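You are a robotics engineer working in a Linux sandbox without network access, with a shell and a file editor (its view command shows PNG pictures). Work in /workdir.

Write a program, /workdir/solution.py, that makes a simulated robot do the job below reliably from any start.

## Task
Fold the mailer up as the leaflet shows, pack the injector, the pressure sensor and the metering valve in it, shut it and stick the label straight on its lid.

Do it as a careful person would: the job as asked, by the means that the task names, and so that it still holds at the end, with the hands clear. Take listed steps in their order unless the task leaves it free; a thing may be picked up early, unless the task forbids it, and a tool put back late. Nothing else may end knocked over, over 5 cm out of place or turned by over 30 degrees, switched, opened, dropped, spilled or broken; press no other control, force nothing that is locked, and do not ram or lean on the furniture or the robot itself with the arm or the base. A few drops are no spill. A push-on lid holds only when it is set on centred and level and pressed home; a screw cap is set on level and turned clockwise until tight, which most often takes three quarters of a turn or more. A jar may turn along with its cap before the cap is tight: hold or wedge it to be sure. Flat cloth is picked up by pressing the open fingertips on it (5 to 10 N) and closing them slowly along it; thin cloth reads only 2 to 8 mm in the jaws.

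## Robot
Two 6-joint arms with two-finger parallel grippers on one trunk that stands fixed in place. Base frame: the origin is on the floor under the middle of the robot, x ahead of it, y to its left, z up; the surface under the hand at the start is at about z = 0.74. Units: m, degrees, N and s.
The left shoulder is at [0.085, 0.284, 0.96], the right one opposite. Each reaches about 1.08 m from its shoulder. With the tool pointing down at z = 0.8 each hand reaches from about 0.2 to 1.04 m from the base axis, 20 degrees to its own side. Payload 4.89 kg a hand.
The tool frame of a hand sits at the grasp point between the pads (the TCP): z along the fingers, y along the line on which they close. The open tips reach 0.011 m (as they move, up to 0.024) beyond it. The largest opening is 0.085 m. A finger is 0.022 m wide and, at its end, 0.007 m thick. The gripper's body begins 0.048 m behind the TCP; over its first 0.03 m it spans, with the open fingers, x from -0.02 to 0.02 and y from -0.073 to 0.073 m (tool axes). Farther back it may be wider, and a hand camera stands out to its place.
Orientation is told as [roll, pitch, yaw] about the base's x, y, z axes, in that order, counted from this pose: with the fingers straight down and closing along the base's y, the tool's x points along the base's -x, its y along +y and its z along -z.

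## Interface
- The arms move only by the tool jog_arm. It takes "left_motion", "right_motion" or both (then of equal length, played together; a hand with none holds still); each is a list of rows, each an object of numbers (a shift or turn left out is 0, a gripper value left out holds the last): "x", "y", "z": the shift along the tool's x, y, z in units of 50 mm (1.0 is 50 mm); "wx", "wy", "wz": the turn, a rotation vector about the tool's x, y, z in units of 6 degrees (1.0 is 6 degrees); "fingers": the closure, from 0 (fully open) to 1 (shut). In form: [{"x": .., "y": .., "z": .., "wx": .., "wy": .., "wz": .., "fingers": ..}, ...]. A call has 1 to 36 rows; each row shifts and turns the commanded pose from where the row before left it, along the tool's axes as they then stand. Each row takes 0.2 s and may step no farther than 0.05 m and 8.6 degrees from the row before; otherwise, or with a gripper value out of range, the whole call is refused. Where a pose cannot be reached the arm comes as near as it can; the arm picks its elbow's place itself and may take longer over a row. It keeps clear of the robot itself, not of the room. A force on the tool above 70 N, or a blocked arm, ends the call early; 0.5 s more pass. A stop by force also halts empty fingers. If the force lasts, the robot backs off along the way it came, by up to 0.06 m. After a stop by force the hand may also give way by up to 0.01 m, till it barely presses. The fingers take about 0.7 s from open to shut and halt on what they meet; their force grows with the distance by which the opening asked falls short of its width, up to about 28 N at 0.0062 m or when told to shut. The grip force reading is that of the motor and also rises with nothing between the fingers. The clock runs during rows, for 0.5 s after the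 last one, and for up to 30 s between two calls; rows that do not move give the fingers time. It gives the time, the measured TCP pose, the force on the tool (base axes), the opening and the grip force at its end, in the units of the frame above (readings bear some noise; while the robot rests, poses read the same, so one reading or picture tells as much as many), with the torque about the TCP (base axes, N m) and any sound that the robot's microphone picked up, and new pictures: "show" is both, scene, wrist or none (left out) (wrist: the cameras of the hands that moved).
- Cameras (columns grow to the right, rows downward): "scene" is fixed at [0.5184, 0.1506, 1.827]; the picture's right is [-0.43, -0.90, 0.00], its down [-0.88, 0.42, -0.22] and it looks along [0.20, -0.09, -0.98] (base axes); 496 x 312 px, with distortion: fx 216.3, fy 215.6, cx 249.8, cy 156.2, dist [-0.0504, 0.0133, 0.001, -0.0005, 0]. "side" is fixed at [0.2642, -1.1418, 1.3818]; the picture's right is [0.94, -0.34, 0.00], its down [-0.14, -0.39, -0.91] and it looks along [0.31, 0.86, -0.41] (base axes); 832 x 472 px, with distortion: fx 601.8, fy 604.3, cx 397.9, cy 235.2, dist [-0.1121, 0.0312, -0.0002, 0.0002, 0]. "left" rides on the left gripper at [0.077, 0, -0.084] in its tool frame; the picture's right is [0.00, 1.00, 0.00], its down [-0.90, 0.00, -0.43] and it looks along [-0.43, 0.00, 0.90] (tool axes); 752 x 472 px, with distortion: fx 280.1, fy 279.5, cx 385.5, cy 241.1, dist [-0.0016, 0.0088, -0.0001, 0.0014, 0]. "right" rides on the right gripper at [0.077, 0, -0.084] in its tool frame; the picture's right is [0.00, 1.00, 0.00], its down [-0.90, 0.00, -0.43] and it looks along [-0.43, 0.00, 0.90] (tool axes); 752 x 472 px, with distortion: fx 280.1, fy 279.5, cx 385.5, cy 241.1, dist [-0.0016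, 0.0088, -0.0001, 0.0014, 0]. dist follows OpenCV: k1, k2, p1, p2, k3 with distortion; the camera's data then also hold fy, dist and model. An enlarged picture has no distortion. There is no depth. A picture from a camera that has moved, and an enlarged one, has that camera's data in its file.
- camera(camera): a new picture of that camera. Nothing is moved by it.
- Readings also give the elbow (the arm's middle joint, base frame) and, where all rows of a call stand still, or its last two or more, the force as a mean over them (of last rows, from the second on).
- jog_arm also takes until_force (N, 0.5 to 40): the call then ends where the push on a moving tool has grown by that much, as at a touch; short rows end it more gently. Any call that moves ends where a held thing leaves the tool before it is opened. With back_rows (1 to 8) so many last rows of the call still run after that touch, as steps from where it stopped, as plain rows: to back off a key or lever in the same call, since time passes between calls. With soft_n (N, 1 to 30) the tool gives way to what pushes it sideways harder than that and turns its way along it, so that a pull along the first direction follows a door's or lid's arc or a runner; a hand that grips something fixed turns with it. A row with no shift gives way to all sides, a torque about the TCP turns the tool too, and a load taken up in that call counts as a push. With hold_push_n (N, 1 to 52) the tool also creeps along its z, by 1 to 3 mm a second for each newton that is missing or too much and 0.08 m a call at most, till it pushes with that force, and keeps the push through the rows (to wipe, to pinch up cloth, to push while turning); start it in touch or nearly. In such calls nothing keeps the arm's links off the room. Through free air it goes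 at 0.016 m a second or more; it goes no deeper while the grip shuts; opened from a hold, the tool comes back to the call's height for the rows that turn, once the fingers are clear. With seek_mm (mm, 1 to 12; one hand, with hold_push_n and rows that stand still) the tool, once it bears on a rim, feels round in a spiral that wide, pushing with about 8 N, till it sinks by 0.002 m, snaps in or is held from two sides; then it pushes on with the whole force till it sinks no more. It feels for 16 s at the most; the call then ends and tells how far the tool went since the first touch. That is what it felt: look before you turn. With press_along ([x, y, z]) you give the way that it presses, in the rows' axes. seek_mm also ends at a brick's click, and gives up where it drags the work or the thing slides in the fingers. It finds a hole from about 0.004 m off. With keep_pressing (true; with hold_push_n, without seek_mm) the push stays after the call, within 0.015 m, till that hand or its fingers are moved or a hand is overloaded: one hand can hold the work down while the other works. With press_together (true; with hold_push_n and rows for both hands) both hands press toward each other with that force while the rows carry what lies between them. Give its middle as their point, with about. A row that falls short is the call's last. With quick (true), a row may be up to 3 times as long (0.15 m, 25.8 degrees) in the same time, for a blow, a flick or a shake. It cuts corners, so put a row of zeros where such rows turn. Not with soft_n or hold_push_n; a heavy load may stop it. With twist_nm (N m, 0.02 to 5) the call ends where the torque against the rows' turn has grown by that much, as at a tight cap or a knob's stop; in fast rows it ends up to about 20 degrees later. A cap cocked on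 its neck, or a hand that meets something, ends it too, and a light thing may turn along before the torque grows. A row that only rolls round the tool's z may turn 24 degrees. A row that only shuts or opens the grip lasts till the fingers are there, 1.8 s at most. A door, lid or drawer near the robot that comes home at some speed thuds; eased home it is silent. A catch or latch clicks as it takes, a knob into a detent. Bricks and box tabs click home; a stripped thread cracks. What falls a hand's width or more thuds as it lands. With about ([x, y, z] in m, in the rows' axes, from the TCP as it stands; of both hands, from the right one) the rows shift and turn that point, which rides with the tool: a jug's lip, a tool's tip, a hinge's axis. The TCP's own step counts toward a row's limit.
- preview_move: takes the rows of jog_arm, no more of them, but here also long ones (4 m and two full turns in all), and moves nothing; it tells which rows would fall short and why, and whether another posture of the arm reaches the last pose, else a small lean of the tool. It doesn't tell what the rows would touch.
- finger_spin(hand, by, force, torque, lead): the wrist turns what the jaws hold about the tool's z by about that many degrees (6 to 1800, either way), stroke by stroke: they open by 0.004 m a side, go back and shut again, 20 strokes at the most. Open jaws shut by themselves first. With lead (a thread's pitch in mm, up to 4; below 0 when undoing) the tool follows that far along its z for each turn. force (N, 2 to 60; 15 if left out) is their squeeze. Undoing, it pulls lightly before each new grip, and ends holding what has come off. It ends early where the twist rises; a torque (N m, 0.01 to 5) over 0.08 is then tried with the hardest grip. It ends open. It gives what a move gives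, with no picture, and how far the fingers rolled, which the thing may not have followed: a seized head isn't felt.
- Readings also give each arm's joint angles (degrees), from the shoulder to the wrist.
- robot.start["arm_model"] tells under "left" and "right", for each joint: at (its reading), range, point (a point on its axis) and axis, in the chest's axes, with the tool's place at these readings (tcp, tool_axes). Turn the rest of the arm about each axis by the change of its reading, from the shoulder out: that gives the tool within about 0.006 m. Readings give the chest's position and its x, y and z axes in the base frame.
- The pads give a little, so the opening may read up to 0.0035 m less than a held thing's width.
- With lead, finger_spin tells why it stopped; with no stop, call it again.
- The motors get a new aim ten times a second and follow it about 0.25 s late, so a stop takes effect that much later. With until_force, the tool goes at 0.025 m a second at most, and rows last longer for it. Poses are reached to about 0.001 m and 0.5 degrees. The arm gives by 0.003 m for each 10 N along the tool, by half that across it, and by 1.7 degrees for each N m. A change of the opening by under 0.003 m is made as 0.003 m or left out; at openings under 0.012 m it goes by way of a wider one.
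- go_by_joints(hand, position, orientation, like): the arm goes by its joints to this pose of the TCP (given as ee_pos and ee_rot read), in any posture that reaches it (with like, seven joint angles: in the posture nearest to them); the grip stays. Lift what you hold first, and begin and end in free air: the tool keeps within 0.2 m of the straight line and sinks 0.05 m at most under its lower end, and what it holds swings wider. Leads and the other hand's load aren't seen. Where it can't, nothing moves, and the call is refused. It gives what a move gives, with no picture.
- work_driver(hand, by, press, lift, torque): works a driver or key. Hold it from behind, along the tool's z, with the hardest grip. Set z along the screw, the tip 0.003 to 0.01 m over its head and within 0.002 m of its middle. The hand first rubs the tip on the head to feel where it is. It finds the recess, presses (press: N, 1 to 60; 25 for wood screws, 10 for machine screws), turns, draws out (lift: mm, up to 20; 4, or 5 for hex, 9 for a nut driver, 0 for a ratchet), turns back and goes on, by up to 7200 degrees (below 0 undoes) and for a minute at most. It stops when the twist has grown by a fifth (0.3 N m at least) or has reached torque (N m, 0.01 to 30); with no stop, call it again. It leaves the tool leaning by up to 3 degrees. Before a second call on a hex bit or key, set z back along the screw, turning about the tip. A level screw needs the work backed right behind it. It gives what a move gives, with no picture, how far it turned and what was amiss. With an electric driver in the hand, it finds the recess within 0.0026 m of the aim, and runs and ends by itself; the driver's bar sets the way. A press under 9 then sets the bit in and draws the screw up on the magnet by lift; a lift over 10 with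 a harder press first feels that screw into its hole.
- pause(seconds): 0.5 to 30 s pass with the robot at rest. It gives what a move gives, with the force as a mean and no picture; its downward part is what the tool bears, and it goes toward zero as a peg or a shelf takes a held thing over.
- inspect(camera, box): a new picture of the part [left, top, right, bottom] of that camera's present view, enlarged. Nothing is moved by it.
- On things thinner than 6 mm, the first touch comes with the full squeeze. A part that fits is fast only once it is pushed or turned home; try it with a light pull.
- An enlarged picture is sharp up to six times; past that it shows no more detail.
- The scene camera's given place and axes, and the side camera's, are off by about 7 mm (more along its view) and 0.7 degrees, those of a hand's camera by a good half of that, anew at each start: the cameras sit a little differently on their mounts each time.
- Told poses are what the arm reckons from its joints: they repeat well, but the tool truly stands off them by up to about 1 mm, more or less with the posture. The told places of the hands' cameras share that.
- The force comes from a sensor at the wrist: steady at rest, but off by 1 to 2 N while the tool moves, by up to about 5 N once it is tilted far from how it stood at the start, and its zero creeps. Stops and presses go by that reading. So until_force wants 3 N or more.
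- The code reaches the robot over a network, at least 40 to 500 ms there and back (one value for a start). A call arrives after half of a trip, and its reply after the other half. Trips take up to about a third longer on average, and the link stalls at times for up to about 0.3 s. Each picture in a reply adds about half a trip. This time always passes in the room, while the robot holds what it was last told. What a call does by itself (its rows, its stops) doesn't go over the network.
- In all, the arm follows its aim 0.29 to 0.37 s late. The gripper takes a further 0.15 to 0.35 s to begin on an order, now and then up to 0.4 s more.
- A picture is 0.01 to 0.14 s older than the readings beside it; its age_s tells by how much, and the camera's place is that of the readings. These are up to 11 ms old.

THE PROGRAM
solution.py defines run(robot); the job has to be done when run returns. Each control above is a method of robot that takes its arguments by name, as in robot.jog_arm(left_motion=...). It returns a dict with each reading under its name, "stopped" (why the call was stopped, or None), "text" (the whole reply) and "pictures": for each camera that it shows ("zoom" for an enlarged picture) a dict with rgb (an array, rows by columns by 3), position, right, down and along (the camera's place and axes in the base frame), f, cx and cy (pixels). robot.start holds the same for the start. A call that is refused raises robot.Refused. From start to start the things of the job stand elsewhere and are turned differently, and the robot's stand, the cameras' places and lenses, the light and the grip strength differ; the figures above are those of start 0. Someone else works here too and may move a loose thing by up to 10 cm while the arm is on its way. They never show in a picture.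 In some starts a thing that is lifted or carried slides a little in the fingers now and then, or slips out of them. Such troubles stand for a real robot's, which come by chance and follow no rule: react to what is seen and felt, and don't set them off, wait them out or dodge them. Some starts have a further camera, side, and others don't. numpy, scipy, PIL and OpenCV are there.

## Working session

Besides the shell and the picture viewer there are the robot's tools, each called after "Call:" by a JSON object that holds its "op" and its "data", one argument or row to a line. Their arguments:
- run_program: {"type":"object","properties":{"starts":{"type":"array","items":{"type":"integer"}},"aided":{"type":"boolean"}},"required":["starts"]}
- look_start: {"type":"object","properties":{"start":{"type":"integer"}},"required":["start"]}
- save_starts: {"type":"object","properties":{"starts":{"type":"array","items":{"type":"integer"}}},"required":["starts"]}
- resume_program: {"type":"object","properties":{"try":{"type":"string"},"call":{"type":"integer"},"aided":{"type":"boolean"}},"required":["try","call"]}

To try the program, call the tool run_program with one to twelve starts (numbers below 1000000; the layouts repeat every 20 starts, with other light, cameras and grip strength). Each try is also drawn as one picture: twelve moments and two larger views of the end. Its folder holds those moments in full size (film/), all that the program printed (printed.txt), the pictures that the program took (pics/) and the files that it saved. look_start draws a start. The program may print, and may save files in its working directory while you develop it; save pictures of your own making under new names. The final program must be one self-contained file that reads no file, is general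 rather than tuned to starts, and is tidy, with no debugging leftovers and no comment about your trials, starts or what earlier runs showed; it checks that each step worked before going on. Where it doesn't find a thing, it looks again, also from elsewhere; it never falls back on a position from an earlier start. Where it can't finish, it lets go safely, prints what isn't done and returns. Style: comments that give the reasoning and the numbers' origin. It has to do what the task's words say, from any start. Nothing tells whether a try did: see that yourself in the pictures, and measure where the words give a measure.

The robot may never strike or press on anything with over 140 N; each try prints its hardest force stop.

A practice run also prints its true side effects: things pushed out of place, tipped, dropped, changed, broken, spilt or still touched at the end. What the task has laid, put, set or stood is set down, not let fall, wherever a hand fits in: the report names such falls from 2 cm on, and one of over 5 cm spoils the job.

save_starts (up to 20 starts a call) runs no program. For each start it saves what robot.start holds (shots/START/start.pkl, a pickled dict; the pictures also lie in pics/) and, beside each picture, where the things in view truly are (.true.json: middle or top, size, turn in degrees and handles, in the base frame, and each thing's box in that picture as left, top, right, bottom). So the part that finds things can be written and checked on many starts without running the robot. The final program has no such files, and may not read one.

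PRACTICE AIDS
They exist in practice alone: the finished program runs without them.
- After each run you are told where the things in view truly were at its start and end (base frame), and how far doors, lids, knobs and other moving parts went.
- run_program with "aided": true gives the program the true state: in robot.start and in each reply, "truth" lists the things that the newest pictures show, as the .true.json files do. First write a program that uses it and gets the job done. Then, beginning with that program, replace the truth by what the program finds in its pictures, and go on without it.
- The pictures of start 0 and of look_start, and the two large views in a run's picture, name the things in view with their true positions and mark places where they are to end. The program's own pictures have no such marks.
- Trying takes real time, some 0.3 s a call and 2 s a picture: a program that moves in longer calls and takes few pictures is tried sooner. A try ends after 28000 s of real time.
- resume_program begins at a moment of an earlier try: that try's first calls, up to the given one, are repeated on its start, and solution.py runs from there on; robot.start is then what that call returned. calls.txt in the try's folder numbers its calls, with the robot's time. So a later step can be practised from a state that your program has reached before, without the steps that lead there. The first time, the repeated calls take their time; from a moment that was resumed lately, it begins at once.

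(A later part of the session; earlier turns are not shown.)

View /workdir/runs/070_start1815/film.png

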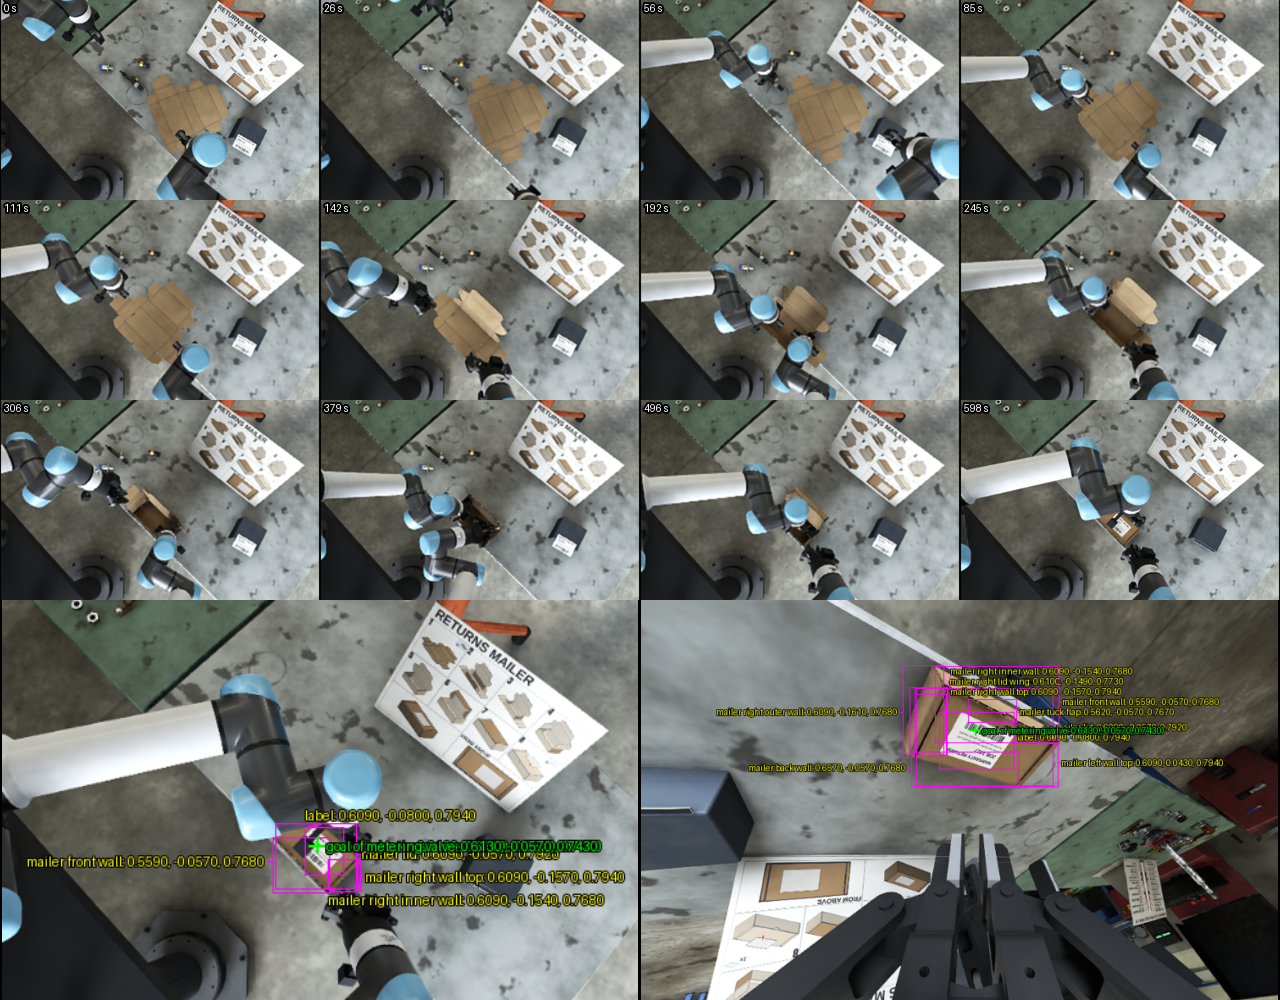

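```bash
cd /workdir && wc -l f/* && cat build.py && cat f/b_*.py
```

```text
  111 f/a_core.py
  107 f/b_rig.py
   62 f/c_card.py
  318 f/d_eye.py
  195 f/e_job.py
  108 f/g_parts.py
  143 f/h_place.py
  291 f/i_fold.py
  234 f/j_lid.py
   72 f/z_run.py
 1641 total
"""build.py [final] [last=N] [steps=N] [over=0/1] [resume=RUN_startS:STEP,...] [extra=file]"""
import sys, glob, re, pickle, base64
o = dict(a.split('=') if '=' in a else (a, 1) for a in sys.argv[1:])
src = ''.join(open(f).read() for f in sorted(glob.glob('f/[a-z]_*.py')))
if 'final' in o:
    src = ''.join(l for l in src.splitlines(True) if not l.rstrip().endswith('#dev'))
    assert 'DEV' not in src
else:
    res = ''
    if 'resume' in o:
        sts = []
        for item in o['resume'].split(','):
            run, step = item.split(':'); st = pickle.load(open(f'runs/{run}/states.pkl', 'rb'))[int(step)]
            if 'clock' not in st: st['clock'] = float(re.search(rf'=== step {step} .* t=(\d+)', open(f'runs/{run}/log.txt').read()).group(1))
            print('resume', run, 'call', st['call']); sts.append(st)
        res = base64.b64encode(pickle.dumps(sts)).decode()
    src += f"\n\nRESUME = {res!r}\nLAST = {o.get('last', 99)}\nCOUNT = {o.get('steps', 99)}\nOVERRIDE = {o.get('over', 0)}\n" + open('devhooks.py').read()
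    if 'extra' in o: src += open(o['extra']).read()
compile(src, 'solution.py', 'exec'); open('solution.py', 'w').write(src); print(len(src.splitlines()), 'lines')

# ---------------------------------------------------------------- the arms

class Bump(Exception):
    """A hand was stopped by something in its way."""


class Rig:
    """Moves the hands through waypoints (TCP, tool axes, opening). What a waypoint leaves out or
    gives as None stays as it was, so () is a fifth of a second at rest."""

    def __init__(self, robot):
        self.robot, self.reply = robot, robot.start
        self.aim = {s: self.pose(s) for s in HAND}
        self.clicks = 0

    def pose(self, s):
        roll, pitch, yaw = self.reply[HAND[s] + '_ee_rot']
        return ((V(*self.reply[HAND[s] + '_ee_pos']) - TABLE_TOP) * 1000,
                rot('z', yaw) @ rot('y', pitch) @ rot('x', roll) @ DOWN)

    def force(self, s):
        return V(*self.reply[HAND[s] + '_contact_force'])

    def gap(self, s):
        return self.reply[HAND[s] + '_finger_gap'] * 1000

    def tip(self, s):
        p, axes = self.pose(s)
        return p + axes[:, 2] * tip_reach(min(max(self.gap(s), 0), OPEN))

    def sync(self, s):
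        """Takes the measured pose for the commanded one, which stops and presses change."""
        self.aim[s] = self.pose(s)

    def subdivide(self, paths, step, turn):
        """The same paths in steps short enough for a row, as many for one hand as for the other."""
        fine, now = {s: [] for s in paths}, dict(self.aim)
        for i in range(max(map(len, paths.values()))):
            legs, count = {}, 1
            for s, path in paths.items():
                p, axes, gap = (*(path[i] if i < len(path) else ()), None, None, None)[:3]
                p0, axes0 = now[s]
                now[s] = (p0 if p is None else p, axes0 if axes is None else axes)
                shift, swing = now[s][0] - p0, Rotation.from_matrix(axes0.T @ now[s][1]).as_rotvec(degrees=True)
                count = max(count, math.ceil(max(np.linalg.norm(shift) / step, np.linalg.norm(swing) / turn) - 1e-6))
                legs[s] = p0, axes0, shift, swing, gap
            for s, (p0, axes0, shift, swing, gap) in legs.items():
                fine[s] += [(p0 + shift * k, axes0 @ turned(swing * k), gap) for k in np.arange(1, count + 1) / count]
        return fine

    def rows(self, s, path):
        rows, (p0, axes0) = [], self.aim[s]
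        for p, axes, gap in path:
            swing = Rotation.from_matrix(axes0.T @ axes).as_rotvec(degrees=True)
            rows.append(dict(zip(('x', 'y', 'z', 'wx', 'wy', 'wz'), np.r_[(p - p0) @ axes0 / 50, swing / 6].tolist())))
            if gap is not None:
                rows[-1]['fingers'] = float(np.clip(1 - gap / OPEN, 0, 1))
            p0, axes0 = p, axes
        return rows

    def move(self, paths, step=40, turn=8, carrying=False, **options):
        """Plays a path for each side in paths. Returns None, 'touch' where until_force ended it,
        or 'lost' where the thing it was carrying left the fingers."""
        paths, restarts = self.subdivide(paths, step, turn), 0
        while any(paths.values()):
            motions = {HAND[s] + '_motion': self.rows(s, path[:36]) for s, path in paths.items()}
            self.reply = self.robot.jog_arm(**motions, **options)
            self.clicks += 'click' in self.reply['text']
            stopped = self.reply['stopped']
            DEV.reply(self, paths, options)  #dev
            if 'out of reach' in self.reply['text'] and not stopped:
                short = max(np.linalg.norm(self.pose(s)[0] - path[:36][-1][0]) for s, path in paths.items())
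                stopped = 'out of reach' if short > 8 else None
            if not stopped:
                self.aim.update({s: path[:36][-1][:2] for s, path in paths.items()})
                paths = {s: path[36:] for s, path in paths.items()}
                continue
            for s in HAND:
                self.sync(s)
            if 'as was asked' in stopped:
                return 'touch'
            if 'left the tool' not in stopped or restarts > 5:
                raise Bump(stopped)
            if carrying:
                return 'lost'
            # Card that slides out from between the fingers also counts as a loss, and is none.
            row = re.search(r'row (\d+)', stopped)
            done, restarts = int(row.group(1)) - 1 if row else 0, restarts + 1
            paths = self.subdivide({s: path[done:] or path[-1:] for s, path in paths.items()}, step, turn)
        return None

    def go(self, s, *path, **options):
        return self.move({s: list(path)}, **options)

    def press(self, s, force, rows=5):
        """Pushes straight down with that force, till the hand is next moved."""
        self.go(s, *[()] * rows, hold_push_n=force, press_along=(-UP @ self.aim[s][1]).tolist(), keep_pressing=True)

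    def lift_off(self, s, height=110, gap=None):
        """Ends a press. The commanded pose is only known again once the hand is free."""
        self.sync(s)
        p = self.aim[s][0]
        self.go(s, (p + 45 * UP,), (), step=9)
        self.sync(s)
        self.go(s, (p + height * UP, None, gap))
```

```bash
cd /workdir && sed -n 80,111p f/a_core.py; cat f/c_card.py f/e_job.py
```

```text
    def __init__(self, x, y, yaw, z=0.0):
        self.origin, self.yaw, self.axes = V(x, y, z), yaw, rot('z', yaw)

    def world(self, p):
        return self.origin + np.asarray(p, float) @ self.axes.T

    def local(self, p):
        return (np.asarray(p, float) - self.origin) @ self.axes

    def at(self, p, axes, gap=0.0, on=None, finger=None):
        """The waypoint (TCP, tool axes, opening) that puts the middle of the fingertips at p.
        on: the normal of a surface through p, on which the tips' nearest edge is to rest instead.
        finger: a direction that picks the one finger whose tip is meant."""
        p = np.asarray(p, float)
        if on is not None:
            half = PAD_THICKNESS + gap / 2 if finger is None else PAD_THICKNESS / 2
            p = p + on * (PAD_HALF_WIDTH * abs(on @ axes[:, 0]) + half * abs(on @ axes[:, 1]))
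        if finger is not None:
            p = p - axes[:, 1] * np.sign(axes[:, 1] @ finger) * (gap + PAD_THICKNESS) / 2
        return self.world(p - axes[:, 2] * tip_reach(gap)), self.axes @ axes, gap


def viewpoint(eye, target, yaw=0):
    """The waypoint that puts a hand's camera at eye and shows the target 14 degrees above the
    picture's middle, where the open fingers don't hide it."""
    sight, right = unit(target - eye), rot('z', yaw) @ V(0, 1, 0)
    right = unit(right - sight * (right @ sight))
    along = turned(right * (CAMERA_TILT - 14)) @ sight
    axes = np.column_stack([np.cross(right, along), right, along])
    return eye - axes @ CAMERA_ON_TOOL, axes, OPEN


# ---------------------------------------------------------------- the mailer's shape
# Measured on pictures of the flat blank.

CARD = 2.9                                          # thickness
HALF_LENGTH, HALF_WIDTH = 103.6, 49.2               # of the base, crease to crease
WALL_LENGTH, WALL_HEIGHT = 100.2, 52.6              # long walls: half their length, and height
OUTER_WALL, WALL_TOP, INNER_WALL = 53.1, 6.6, 51.0  # the three strips of an end roll
LID_LENGTH, LID_WIDTH = 91.5, 94.2                  # half its length, and crease to crease


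def lay_out_panels():
    """name: (parent, a point of its crease, the axis it folds up about, its outline when flat)."""
    def whole(half):
        return half + [(-u, v) for u, v in reversed(half)]

    top = HALF_WIDTH + WALL_HEIGHT
    brim = top + LID_WIDTH
    panels = {
        'base': (None, (0, 0), (0, 0), whole([(HALF_LENGTH, -HALF_WIDTH), (HALF_LENGTH, HALF_WIDTH)])),
        'front wall': ('base', (0, -HALF_WIDTH), (-1, 0), whole([(WALL_LENGTH, -top), (WALL_LENGTH, -HALF_WIDTH)])),
        'back wall': ('base', (0, HALF_WIDTH), (1, 0), whole([(WALL_LENGTH, HALF_WIDTH), (WALL_LENGTH, top)])),
        'lid': ('back wall', (0, top), (1, 0), whole([(LID_LENGTH, top), (LID_LENGTH, brim)])),
        'tuck flap': ('lid', (0, brim), (1, 0), whole([(87, brim), (87, 223), (81, 237), (66, 243)]))}
    ear = [(WALL_LENGTH, 52.3), (141, 52.3), (144.5, 56), (144.5, 83.5), (119, 99.5), (WALL_LENGTH, 100.5)]
    wing = [(LID_LENGTH, 102.5), (103, 105), (112, 111), (122, 122), (135.5, 143), (135.5, 174.5), (LID_LENGTH, 191)]
    u1, u2, u3 = HALF_LENGTH + np.cumsum([OUTER_WALL, WALL_TOP, INNER_WALL])
    for s, side in HAND.items():
        for name, parent, outline in (
                ('front ear', 'front wall', [(u, -v) for u, v in ear]),
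                ('back ear', 'back wall', ear),
                ('lid wing', 'lid', wing),
                ('outer wall', 'base', [(HALF_LENGTH, -50.7), (u1, -50.7), (u1, 50.7), (HALF_LENGTH, 50.7)]),
                ('wall top', f'{side} outer wall', [(u1, -46.7), (u2, -46.7), (u2, 46.7), (u1, 46.7)]),
                ('inner wall', f'{side} wall top', [(u2, -46.5), (u3, -43.5), (u3, 43.5), (u2, 46.5)])):
            outline = [(s * u, v) for u, v in outline]
            panels[f'{side} {name}'] = (parent, outline[0], (0, -s), outline)
    return panels


PANELS = lay_out_panels()
SLABS = {name: V(*[(u, v, z) for z in (0, CARD) for u, v in panel[3]]) for name, panel in PANELS.items()}
SLAB_CORNERS = np.split(np.arange(sum(map(len, SLABS.values()))), np.cumsum([len(a) for a in SLABS.values()])[:-1])


def frame_of(state):
    return Frame(state['x'], state['y'], state['yaw'])


def corners(state):
    """The corners of all panels. A state holds x, y, yaw and the angle of each folded crease."""
    placed = {None: (rot('z', state['yaw']), V(state['x'], state['y'], 0))}
    points = []
    for name, (parent, crease, axis, _) in PANELS.items():
        axes, shift = placed[parent]
        if state.get(name):
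            fold, hinge = turned(V(*axis, 0) * state[name]), V(*crease, CARD / 2)
            axes, shift = axes @ fold, shift + axes @ (hinge - fold @ hinge)
        placed[name] = axes, shift
        points.append(SLABS[name] @ axes.T + shift)
    return np.vstack(points)


# ---------------------------------------------------------------- keeping track

POSE_SPREAD = {'x': 8, 'y': 8, 'yaw': 4}


class Job:
    """What is known about the table and the things on it, and the looks that keep it up to date."""

    def __init__(self, robot):
        self.robot, self.rig = robot, Rig(robot)
        self.mounts = {s: np.zeros(6) for s in HAND}
        self.mailer = {}        # x, y, yaw and the angles of its creases
        self.parts = {}         # name: (frame, the side that a port is on)
        self.holding = {}       # side: how that hand holds the mailer down
        self.edge = self.left_end = self.leaflet = self.label = None

    @property
    def box(self):
        return frame_of(self.mailer)

    def angle(self, crease):
        return self.mailer.get(crease, 0.0)

    def picture(self, s):
        data = self.robot.camera(camera=HAND[s])['pictures'][HAND[s]]
        DEV.picture(self, s, data)  #dev
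        return Picture(data, self.mounts[s], min(max(self.rig.gap(s), 0), OPEN))

    def pictures_from(self, waypoints):
        """Moves hands to their waypoints in free air and takes a picture with each."""
        try:
            self.rig.move({s: [waypoint] for s, waypoint in waypoints.items()})
        except Bump as why:
            if 'out of reach' not in str(why):    # a picture from short of there may do as well
                raise
        for s in waypoints:    # a free hand stands where it is told, whatever was reckoned after a stop
            if np.linalg.norm(self.rig.pose(s)[0] - self.rig.aim[s][0]) > 6:
                self.rig.sync(s)
        return [self.picture(s) for s in waypoints]

    def lookout(self, s, higher=0):
        """Where a hand waits: clear of every fold, with the mailer in view."""
        b = self.box
        return viewpoint(b.world((s * 200, -120, 310 + higher)), b.world((s * 10, 25, 20)), b.yaw + 90 + s * 20)[:2]

    def look(self, *outcomes, view=lookout, hands=HAND):
        """Sees with the free hands where the mailer is. outcomes: the angles at which the creases
        that were worked on may rest, if not as before. Returns whether the first one is seen."""
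        states = [{**self.mailer, **outcome} for outcome in (*outcomes, {})]
        DEV.before(self)  #dev
        for higher in (0, 110, 55):
            pictures = self.pictures_from({s: view(self, s, higher) for s in hands if s not in self.holding})
            found = track_mailer(pictures, states)
            if found:
                self.mailer = found
                DEV.look(self, pictures, outcomes[0] if outcomes else {})  #dev
                return all(found[crease] == states[0].get(crease) for crease in found if crease in PANELS)
        raise GiveUp('the mailer was lost from sight')

    def back_off(self):
        """Lets go and lifts both hands straight out of the work."""
        for s in HAND:
            for _ in range(2):
                try:
                    self.rig.lift_off(s, max(50, 200 - self.rig.pose(s)[0][2]))
                    break
                except Bump:
                    continue
        self.holding.clear()

    def insist(self, act, worked, tries=3):
        """Repeats an action till its check is passed."""
        for _ in range(tries):
            DEV.say(self, 'try')  #dev
            try:
                act()
            except Bump as why:  #dev
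                DEV.say(self, f'BUMP {why}')  #dev
                self.back_off()  #dev
            except Bump:
                self.back_off()
            if worked():
                return
        raise GiveUp(f'it failed {tries} times')


def track_mailer(pictures, states):
    """The state that the pictures bear out best, at the place where they show it, or None. A true
    fit has 100 outline points or more on a picture's edges, a false one under 30."""
    for shifts in ([(0, 0)], itertools.product((-70, 0, 70), repeat=2)):    # it may have been moved
        guesses = [{**state, 'x': state['x'] + x, 'y': state['y'] + y} for x, y in shifts for state in states]
        best = max((climb(pictures, guess, {'x': 8, 'y': 8, 'yaw': 3}, 3) for guess in guesses), key=lambda t: t[1])[0]
        # Creases rest within some degrees of their usual angles, which must not shift the place.
        fitted, points = refine(pictures, best, {**POSE_SPREAD, **{crease: 6 for crease in PANELS if best.get(crease)}})
        DEV.fit = points / len(pictures)  #dev
        if points > 80 * len(pictures):
            break
    return {**best, **{key: fitted[key] for key in POSE_SPREAD}} if points > 35 * len(pictures) else None


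# ---------------------------------------------------------------- the survey

def find_blank(job):
    """Finds the flat blank and, on it, how the hand cameras really sit: its size is known, and
    views with the wrists turned both ways tell a camera's offset from the blank's place."""
    for x, y, z in ((440, 200, 480), (420, 260, 540), (520, 170, 520), (440, 200, 480)):
        wide = job.pictures_from({s: viewpoint(V(x, -s * y, z), V(x + 240, -s * (y - 50), 0)) for s in HAND})
        state, seen = search_mailer(wide, {})
        if seen < 500:    # cm^2; the blank has 960
            continue
        middle, pictures = frame_of(state).world((0, 50, 0)), list(wide)
        for back, out, up, yaw in ((-20, 240, 380, 65), (160, 130, 360, -45)):
            pictures += job.pictures_from({s: viewpoint(middle + V(-back, -s * out, up), middle, s * yaw) for s in HAND})
        for mount in job.mounts.values():
            mount[:] = 0
        state, _ = refine(pictures, state, POSE_SPREAD, list(job.mounts.values()))
        # All views agree on one place unless someone moved the blank meanwhile.
        if all(refine([picture], state, {'x': 0.01})[1] > 50 for picture in pictures):
            job.mailer, _ = refine(pictures, state, POSE_SPREAD, list(job.mounts.values()))
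            DEV.look(job, pictures, {})  #dev
            return wide
    raise GiveUp('the blank was not found')


def feel_edge(job, about):
    """The table's near edge by touch, to the right of the blank. The pictures put it up to 35 mm
    too near, as they take the top's front face for table."""
    rig, y = job.rig, min(corners(job.mailer)[:, 1].min() - 40, -200)
    at = lambda x, z: Frame(x, y, 0).at((0, 0, z), DOWN)
    for x in about - V(25, 85):
        rig.go(1, at(x, 200), at(x, 12))
        if not rig.go(1, at(x, -12), step=4, until_force=5):
            touched = rig.go(1, at(x + 170, -12), step=2.5, until_force=4)
            front = rig.tip(1)[0]
            rig.go(1, at(front - 20, -12), at(front - 20, 200))
            if touched:
                return front + PAD_HALF_WIDTH
        rig.go(1, at(x, 200))
    raise GiveUp("the table's edge was not found")


def overhead(x, y, height):
    return viewpoint(V(x - 30, y, height), V(x, y, 0))


def parts_in(picture, names):
    """The named parts that a picture shows."""
    found = {}
    for name in PATTERNS:
        matches = [(score, frame, port) for port, pattern in zip((1, -1), PATTERNS[name]) for score, frame in pattern.find(picture)]
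        # The injector's yellow cap beside its black body looks a little like the sensor.
        taken = [frame.world((17, port * 21, 0)) for other, (frame, port) in found.items() if other == 'injector']
        for score, frame, port in sorted(matches, key=lambda match: -match[0]):
            if score > 0.5 and all(np.linalg.norm(frame.world((-8, 0, 0)) - cap) > 14 for cap in taken):
                found[name] = Frame(*frame.origin[:2], frame.yaw), port
                DEV.part(name, score, found[name])  #dev
                break
    return {name: found[name] for name in names if name in found}


def find_parts(job, names):
    """Looks over the left of the table, then farther round, till all the named parts are seen."""
    missing = set(names)
    for x, y, height in ((190, 300, 400), (100, 380, 330), (310, 280, 330), (120, 150, 360), (300, 100, 360), (200, -50, 420)):
        if missing:
            picture, = job.pictures_from({-1: overhead(job.edge + x, y, height)})
            found = parts_in(picture, missing)
            job.parts.update(found)
            missing -= set(found)
    if missing:
        raise GiveUp(f'not found: {", ".join(sorted(missing))}')


def find_feeder(job):
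    for x, y in ((250, -370), (160, -330), (360, -300), (330, -480), (160, -480), (250, -180)):
        picture, = job.pictures_from({1: viewpoint(V(job.edge + x - 130, y, 430), V(job.edge + x, y, 0))})
        matches = FEEDER.find(picture)
        if matches and matches[0][0] > 0.42:
            job.label = LABEL.find(picture, matches[0][1])[0][1]
            DEV.part('label', matches[0][0], (job.label, 1))  #dev
            return
    raise GiveUp('the label feeder was not found')


def survey(job):
    right, left = find_blank(job)
    about, job.left_end = table_bounds(left, right)
    job.leaflet = leaflet_foot([left, right], about)
    job.edge = about + 20
    find_parts(job, PATTERNS)
    job.edge = feel_edge(job, about)
    find_feeder(job)
    DEV.say(job, f'edge {about:.0f} {job.edge:.1f} left {job.left_end} leaflet {job.leaflet.origin.round()} {job.leaflet.yaw}')  #dev
```

```bash
cd /workdir && cat f/g_parts.py f/h_place.py f/z_run.py
```

```text
# ---------------------------------------------------------------- handling the parts

# name: (where along it to grip, near its centre of mass and clear of flanges; its width there; the rectangle it covers)
GRIPS = {'metering valve': (7, 22, (-35, 37, -21, 21)),
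         'pressure sensor': (-2, 23, (-31, 32, -13, 13)),
         'injector': (-10, 19, (-75, 75, -12, 28))}
# Heights of the fingertips. At the first the pads span a part's axis. Parts are carried as low as
# they can be, in case one slips: just over the other parts, or over the mailer's wall.
GRIP_HEIGHT, CARRY_HEIGHT, OVER_WALL = 5.5, 40, 78


def upright(yaw):
    return rot('z', yaw) @ DOWN


def spinning(job, end, yaw):
    """The left hand's path to a TCP place, with the wrist turning to a yaw the way that the numbers
    go, which keeps it off the end of its range."""
    start, axes = job.rig.aim[-1]
    now = math.degrees(math.atan2(-axes[0, 1], axes[1, 1]))
    return [(start + (end - start) * k, upright(now + (yaw - now) * k)) for k in (1 / 3, 2 / 3, 1)]


def gripping(name, place, yaw, height):
    """The hand's pose for a part at a place, with the fingertips that high over the table."""
    along_part, width, _ = GRIPS[name]
    return place.at((along_part, 0, height), upright(yaw - place.yaw), width)[:2]


def pick_up(job, name):
    """Lifts a part with the left hand. Returns the wrist's yaw, or None if the part didn't come."""
    rig, wide = job.rig, GRIPS[name][1] + 22
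    at = lambda height: gripping(name, part, yaw, height)
    for _ in range(4):
        part = job.parts[name][0]
        yaw = wrap(part.yaw, 180)
        rig.sync(-1)
        above = at(max(rig.aim[-1][0][2] / 2, 150) - 20)[0]
        rig.go(-1, *spinning(job, above, yaw))
        # A last look from close by, as it may have been moved since it was seen.
        seen = parts_in(job.pictures_from({-1: (*at(76), 60)})[0], [name])
        if not seen:
            rig.go(-1, (above,))
            find_parts(job, [name])
            continue
        job.parts.update(seen)
        part, was = seen[name][0], part
        if np.linalg.norm(part.origin - was.origin) < 12 and abs(wrap(part.yaw - was.yaw)) < 15:
            yaw += wrap(part.yaw - was.yaw)
            break
    else:
        return None
    rig.go(-1, (*at(36), wide))
    if not rig.go(-1, at(GRIP_HEIGHT), step=5, until_force=6):
        rig.go(-1, (None, None, 0), (), (), ())
        if 12 < rig.gap(-1) < 32 and carry(job, [at(CARRY_HEIGHT), ()], step=25):
            return yaw
    find_again(job, name)
    return None


def carry(job, path, **options):
    """Returns whether the part is still in the fingers afterward."""
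    return job.rig.go(-1, *path, carrying=True, **options) != 'lost' and job.rig.gap(-1) > 12


def find_again(job, name):
    """After a miss or a slip."""
    DEV.say(job, f'SLIP or miss {name}')  #dev
    job.rig.go(-1, (None, None, GRIPS[name][1] + 22), (), (job.rig.aim[-1][0] + 120 * UP,))
    find_parts(job, [name])


def set_down(job, name, seat, out):
    """Lowers the held part toward seat till it rests, lets go and draws back to out.
    Returns whether it was still in the fingers when it got there."""
    if not carry(job, [seat], step=3, until_force=3.5):
        return False
    job.rig.go(-1, (None, None, GRIPS[name][1] + 6), ())
    job.rig.go(-1, out, step=15)
    job.rig.sync(-1)
    return True


def put_on_table(job, name, place, yaw, height=CARRY_HEIGHT):
    at = lambda z: gripping(name, place, yaw, z)
    job.rig.go(-1, (V(*job.rig.aim[-1][0][:2], at(height)[0][2]),))
    if carry(job, spinning(job, at(height)[0], yaw) + [at(14)]) and set_down(job, name, at(-2), at(90)):
        job.parts[name] = place, job.parts[name][1]
    else:
        find_again(job, name)


def handle(job, name, deliver):
    """Picks a part up and has deliver(yaw) take it on. Where that is stopped, the part is put back."""
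    yaw = pick_up(job, name)
    if yaw is not None:
        try:
            deliver(yaw)
        except (Bump, GiveUp):
            if job.rig.gap(-1) < 12 or job.rig.reply['left_grip_force'] < 8:
                raise
            put_on_table(job, name, job.parts[name][0], yaw, OVER_WALL)


def move_part(job, name, to):
    handle(job, name, lambda yaw: put_on_table(job, name, to, yaw + wrap(to.yaw - job.parts[name][0].yaw)))

# ---------------------------------------------------------------- bringing the blank to the edge
# A finger can't get under card that lies flat, so the blank is folded where its front wall and the
# front corners of its end flaps overhang the table's edge.

OVERHANG = 15    # from the table's edge to the middle of the base
# Rectangles (u0, u1, v0, v1) about that place which the folding hands and the card sweep:
# lower than a part is high, and lower than the feeder is.
LOW_SWEEP = [(-275, 275, -100, 235), (-140, 140, 235, 310)]
HIGH_SWEEP = [(0, 305, -100, 128), (0, 240, 128, 158), (0, 337, 35, 100), (0, 140, 158, 310)]
FEEDER_OUTLINE = [(-60, 60, -7, 111), (-45, 45, -30, 0)]
LEAFLET_OUTLINE = [(-210, 210, 0, 200)]
# Where a finger may drag the blank. On small panels the table's friction acts close under it.
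DRAG_POINTS = [(s * u, v, 0) for s in HAND for u, v in ((185, 25), (122, -70), (122, 70), (112, 155))]


def cloud(frame, rectangles, step=6):
    """Points (x, y) all over rectangles in a frame."""
    points = [(u, v, 0) for u0, u1, v0, v1 in rectangles
              for u in np.linspace(u0, u1, int((u1 - u0) / step) + 2) for v in np.linspace(v0, v1, int((v1 - v0) / step) + 2)]
    return frame.world(points)[:, :2]


def part_cloud(name, frame, port):
    u0, u1, v0, v1 = GRIPS[name][2]
    return cloud(frame, [(u0, u1, *sorted((port * v0, port * v1)))], 8)


def blank_points():
    """Points all over the flat blank and along its rim."""
    points = []
    for _, _, _, outline in PANELS.values():
        ring = V(*outline, outline[0])
        points += [np.linspace(a, b, int(np.linalg.norm(b - a) / 14) + 2)[:-1] for a, b in zip(ring, ring[1:])]
        points += [[p for p in np.mgrid[-210:211:30, -90:241:30].reshape(2, -1).T
                    if cv2.pointPolygonTest(ring.astype(np.float32), tuple(map(float, p)), False) > 0] or ring[:1]]
    return np.pad(np.vstack(points), ((0, 0), (0, 1)))


def plan_route(job, goal, fixed):
    """Frames that take the blank to goal, and the points that it passes over. It goes straight, or
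    by way of a place with room to turn; whichever is shortest, keeps off the feeder and the
    leaflet, and has the fewest parts in its way."""
    start, points, pivot = job.box, blank_points(), V(0, 50, 0)    # it is most compact about that point
    parts = [KDTree(part_cloud(name, *part)) for name, part in job.parts.items()]
    needed = min(15, fixed.query(start.world(points)[:, :2])[0].min() - 3)
    first, last, swing = start.world(pivot)[:2], goal.world(pivot)[:2], wrap(goal.yaw - start.yaw)
    plans = [[(*first, 0), (*last, swing)]]
    for x, y in itertools.product((25, 60, 95), (0, 40, 80, 120)):
        spot = last + (x, y)
        for turn in (swing, swing - math.copysign(360, swing)) if abs(swing) > 110 else (swing,):
            plans += [[(*first, 0), (*spot, 0), (*spot, turn), (*last, turn)], [(*first, 0), (*spot, turn), (*last, turn)]]
    best = None
    for plan in plans:
        plan, poses = V(*plan), []
        for a, b in zip(plan, plan[1:]):
            poses += list(np.linspace(a, b, int(max(np.linalg.norm((b - a)[:2]) / 10, abs(b - a)[2] / 3.5)) + 2)[1:])
        route = [Frame(*((x, y) - (rot('z', start.yaw + turn) @ pivot)[:2]), start.yaw + turn) for x, y, turn in poses]
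        swept = np.vstack([frame.world(points)[:, :2] for frame in route])
        room = min(fixed.query(swept, distance_upper_bound=20)[0].min(), 20)
        cost = len(route) + 100 * max(needed - room, 0) + 200 * (drag_stroke(job, route, fixed)[0] == 0)
        cost += 25 * sum(part.query(swept, distance_upper_bound=12)[0].min() < 12 for part in parts)
        if best is None or cost < best[0]:
            best = cost, route, swept
    return best[1:]


def drag_stroke(job, route, fixed):
    """How many frames of a route two fingers can follow without a new hold, and their two points.
    They have to stay over the table, off the feeder and the leaflet, and the hands side by side."""
    tracks = np.array([frame.world(DRAG_POINTS)[:, :2] for frame in [job.box] + route])
    free = (tracks[..., 0] > job.edge + 22) & (fixed.query(tracks)[0] > 50)
    strokes = []
    for left, right in itertools.permutations(range(len(DRAG_POINTS)), 2):
        apart = tracks[:, left, 1] - tracks[:, right, 1]
        count = int(np.cumprod(free[:, left] & free[:, right] & (apart > 215)).sum())
        strokes.append((max(count - 1, 0), apart[:max(count, 1)].mean(), {-1: DRAG_POINTS[left], 1: DRAG_POINTS[right]}))
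    count, _, points = max(strokes, key=lambda stroke: stroke[:2])
    return count, points


def drag(job, route, points):
    """Two shut fingers press 6 mm into their give, about 14 N each; they grip the card better than
    the card does the table."""
    rig, start = job.rig, job.box
    at = lambda frame, s, z: frame.at(V(*points[s]) + z * UP, upright(-frame.yaw))
    rig.move({s: [at(start, s, 130), at(start, s, 8)] for s in HAND})
    rig.move({s: [at(start, s, -3)] for s in HAND}, step=4)
    rig.move({s: [at(frame, s, -3) for frame in route] + [()] for s in HAND}, step=12)
    rig.move({s: [at(route[-1], s, 10), at(route[-1], s, 130)] for s in HAND})
    job.mailer.update(x=route[-1].origin[0], y=route[-1].origin[1], yaw=wrap(route[-1].yaw))


def free_spot(job, name, busy, fixed):
    """The nearest place for a part that is clear of the work, with room for the fingers round it."""
    part, port = job.parts[name]
    others = KDTree(np.vstack([part_cloud(other, *place) for other, place in job.parts.items() if other != name]))
    spots = []
    for yaw in part.yaw + V(0, -wrap(part.yaw, 180), -wrap(part.yaw - 90, 180)):
        shape = part_cloud(name, Frame(0, 0, yaw), port)
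        places = np.mgrid[job.edge:min(job.edge + 450, 960):15, 100:job.left_end:15].reshape(2, -1).T
        points = places[:, None] + shape
        room = np.min([busy.query(points)[0] - 20, fixed.query(points)[0] - 50, others.query(points)[0] - 35,
                       points[..., 0] - job.edge - 40, job.left_end - 25 - points[..., 1]], (0, 2))
        cost = np.linalg.norm(places - part.origin[:2], axis=1) + abs(yaw - part.yaw) - 30 * np.minimum(room, 0)
        spots.append((cost.min(), Frame(*places[np.argmin(cost)], yaw)))
    return min(spots, key=lambda spot: spot[0])[1]


def bring_to_edge(job):
    """Moves the parts that are in the way aside and drags the blank to where it is folded: as far
    right as the feeder allows, so that few parts have to be moved."""
    feeder = cloud(job.label, FEEDER_OUTLINE)
    fixed = KDTree(np.vstack([feeder, cloud(job.leaflet, LEAFLET_OUTLINE)]))
    for y in range(-50, 151, 10):
        goal = Frame(job.edge + OVERHANG, y, -90)
        if KDTree(feeder).query(cloud(goal, HIGH_SWEEP))[0].min() > 18:
            break
    for _ in range(16):
        route, swept = plan_route(job, goal, fixed)
        busy = KDTree(np.vstack([swept, cloud(goal, LOW_SWEEP, 8)]))
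        in_the_way = [name for name, part in job.parts.items() if busy.query(part_cloud(name, *part))[0].min() < 12]
        off = goal.local(job.box.origin)
        DEV.say(job, f'goal {goal.origin.round()} off {off.round()} route {len(route)} way {in_the_way}')  #dev
        try:
            if in_the_way:
                name = max(in_the_way, key=lambda name: job.parts[name][0].origin[1])
                move_part(job, name, free_spot(job, name, busy, fixed))
                if len(in_the_way) > 1:
                    continue
                find_parts(job, PATTERNS)
            elif abs(off[0]) < 10 and abs(off[1]) < 4.5 and abs(wrap(job.box.yaw - goal.yaw)) < 2.5:
                return
            else:
                count, points = drag_stroke(job, route, fixed)
                DEV.say(job, f'stroke {count} {points}')  #dev
                drag(job, route[:max(count, 1)], points)
        except Bump:
            job.back_off()
        middle = job.box.world((0, 50, 0))
        job.look(view=lambda _, s, higher: viewpoint(middle + V(-150, -s * 170, 340 + higher), middle, s * 20))
    raise GiveUp("the blank would not come to the table's edge")



# ---------------------------------------------------------------- the job

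def folding(act, *outcomes, view=Job.lookout):
    """A step that repeats an action till the first of its outcomes is seen. The others are ways to fail."""
    return lambda job: job.insist(lambda: act(job), lambda: job.look(*outcomes, view=view))


def ears(s):
    stand = lambda front, back: {f'{HAND[s]} front ear': front, f'{HAND[s]} back ear': back, 'front wall': 56, 'back wall': 57}
    return folding(partial(fold_ears, s=s), stand(89, 89), stand(89, 0), stand(0, 89))


SPRUNG = [(48, 52, 60), (48, 52, 22), (50, 0, 0), (20, 0, 0)]    # outer wall, top and inner wall of a roll that failed


def end_roll(s):
    """A roll may stay in by friction alone; that its tab is in the slot is told by the click."""
    def stand(outer, top, inner):
        walls = 89 if s < 0 or outer == 90 else 62
        return {f'{HAND[s]} outer wall': outer, f'{HAND[s]} wall top': top, f'{HAND[s]} inner wall': inner,
                'front wall': walls, 'back wall': walls}

    def step(job):
        clicks = job.rig.clicks
        for _ in range(3):
            folding(partial(roll_in, s=s), stand(90, 94, 85), *[stand(*angles) for angles in SPRUNG])(job)
            if s > 0:
                press_home(job, s)    # once more, as the brace may have held the wall short of home
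            if job.rig.clicks > clicks:
                return
        print(f'The {HAND[s]} end wall stays in, but its tab was not heard to click.')
    return step


def packing(name):
    def step(job):
        release(job)
        job.insist(lambda: pack_part(job, name), lambda: in_box(job, name), 5)
    return step


AJAR = [(75, 100), (80, 70), (55, 70), (30, 70), (0, 70)]    # lid and tuck flap: caught on the way in, or outside

# In the leaflet's order. The angles are those at which the creases come to rest.
STEPS = [
    ('find everything', survey),
    ('raise the back wall', folding(raise_back_wall, {'back wall': 66}, {'back wall': 20})),
    ('raise the front wall', folding(raise_front_wall, {'front wall': 66}, {'front wall': 20})),
    *[(f'fold in the {HAND[s]} ears', ears(s)) for s in (1, -1)],
    *[(f'raise the {HAND[s]} end wall', folding(partial(raise_end_wall, s=s), {f'{HAND[s]} outer wall': 50})) for s in (-1, 1)],
    *[(f'roll in the {HAND[s]} end wall', end_roll(s)) for s in (1, -1)],
    *[(f'fold in the {HAND[s]} wing', folding(partial(fold_wing, s=s), {f'{HAND[s]} lid wing': 92})) for s in (-1, 1)],
    ('fold in the tuck flap', folding(fold_tuck_flap, {'tuck flap': 70, 'lid': -30}, {'tuck flap': 25, 'lid': -12})),
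    *[(f'pack the {name}', packing(name)) for name in SEATS],
    ('shut the lid', folding(shut_lid, {'lid': 92, 'tuck flap': 88}, *[{'lid': lid, 'tuck flap': tuck} for lid, tuck in AJAR],
                             view=past_the_hinge)),
    ('stick on the label', stick_label)]


def run(robot):
    job = Job(robot)
    for i, (what, step) in enumerate(STEPS):
        if DEV.skip(job, i, what): continue  #dev
        try:
            step(job)
        except (GiveUp, Bump, robot.Refused) as why:
            job.back_off()
            print(f'Could not {what}: {why}. Not done: ' + '; '.join(what for what, _ in STEPS[i:]))
            return
    print('Done.')
```

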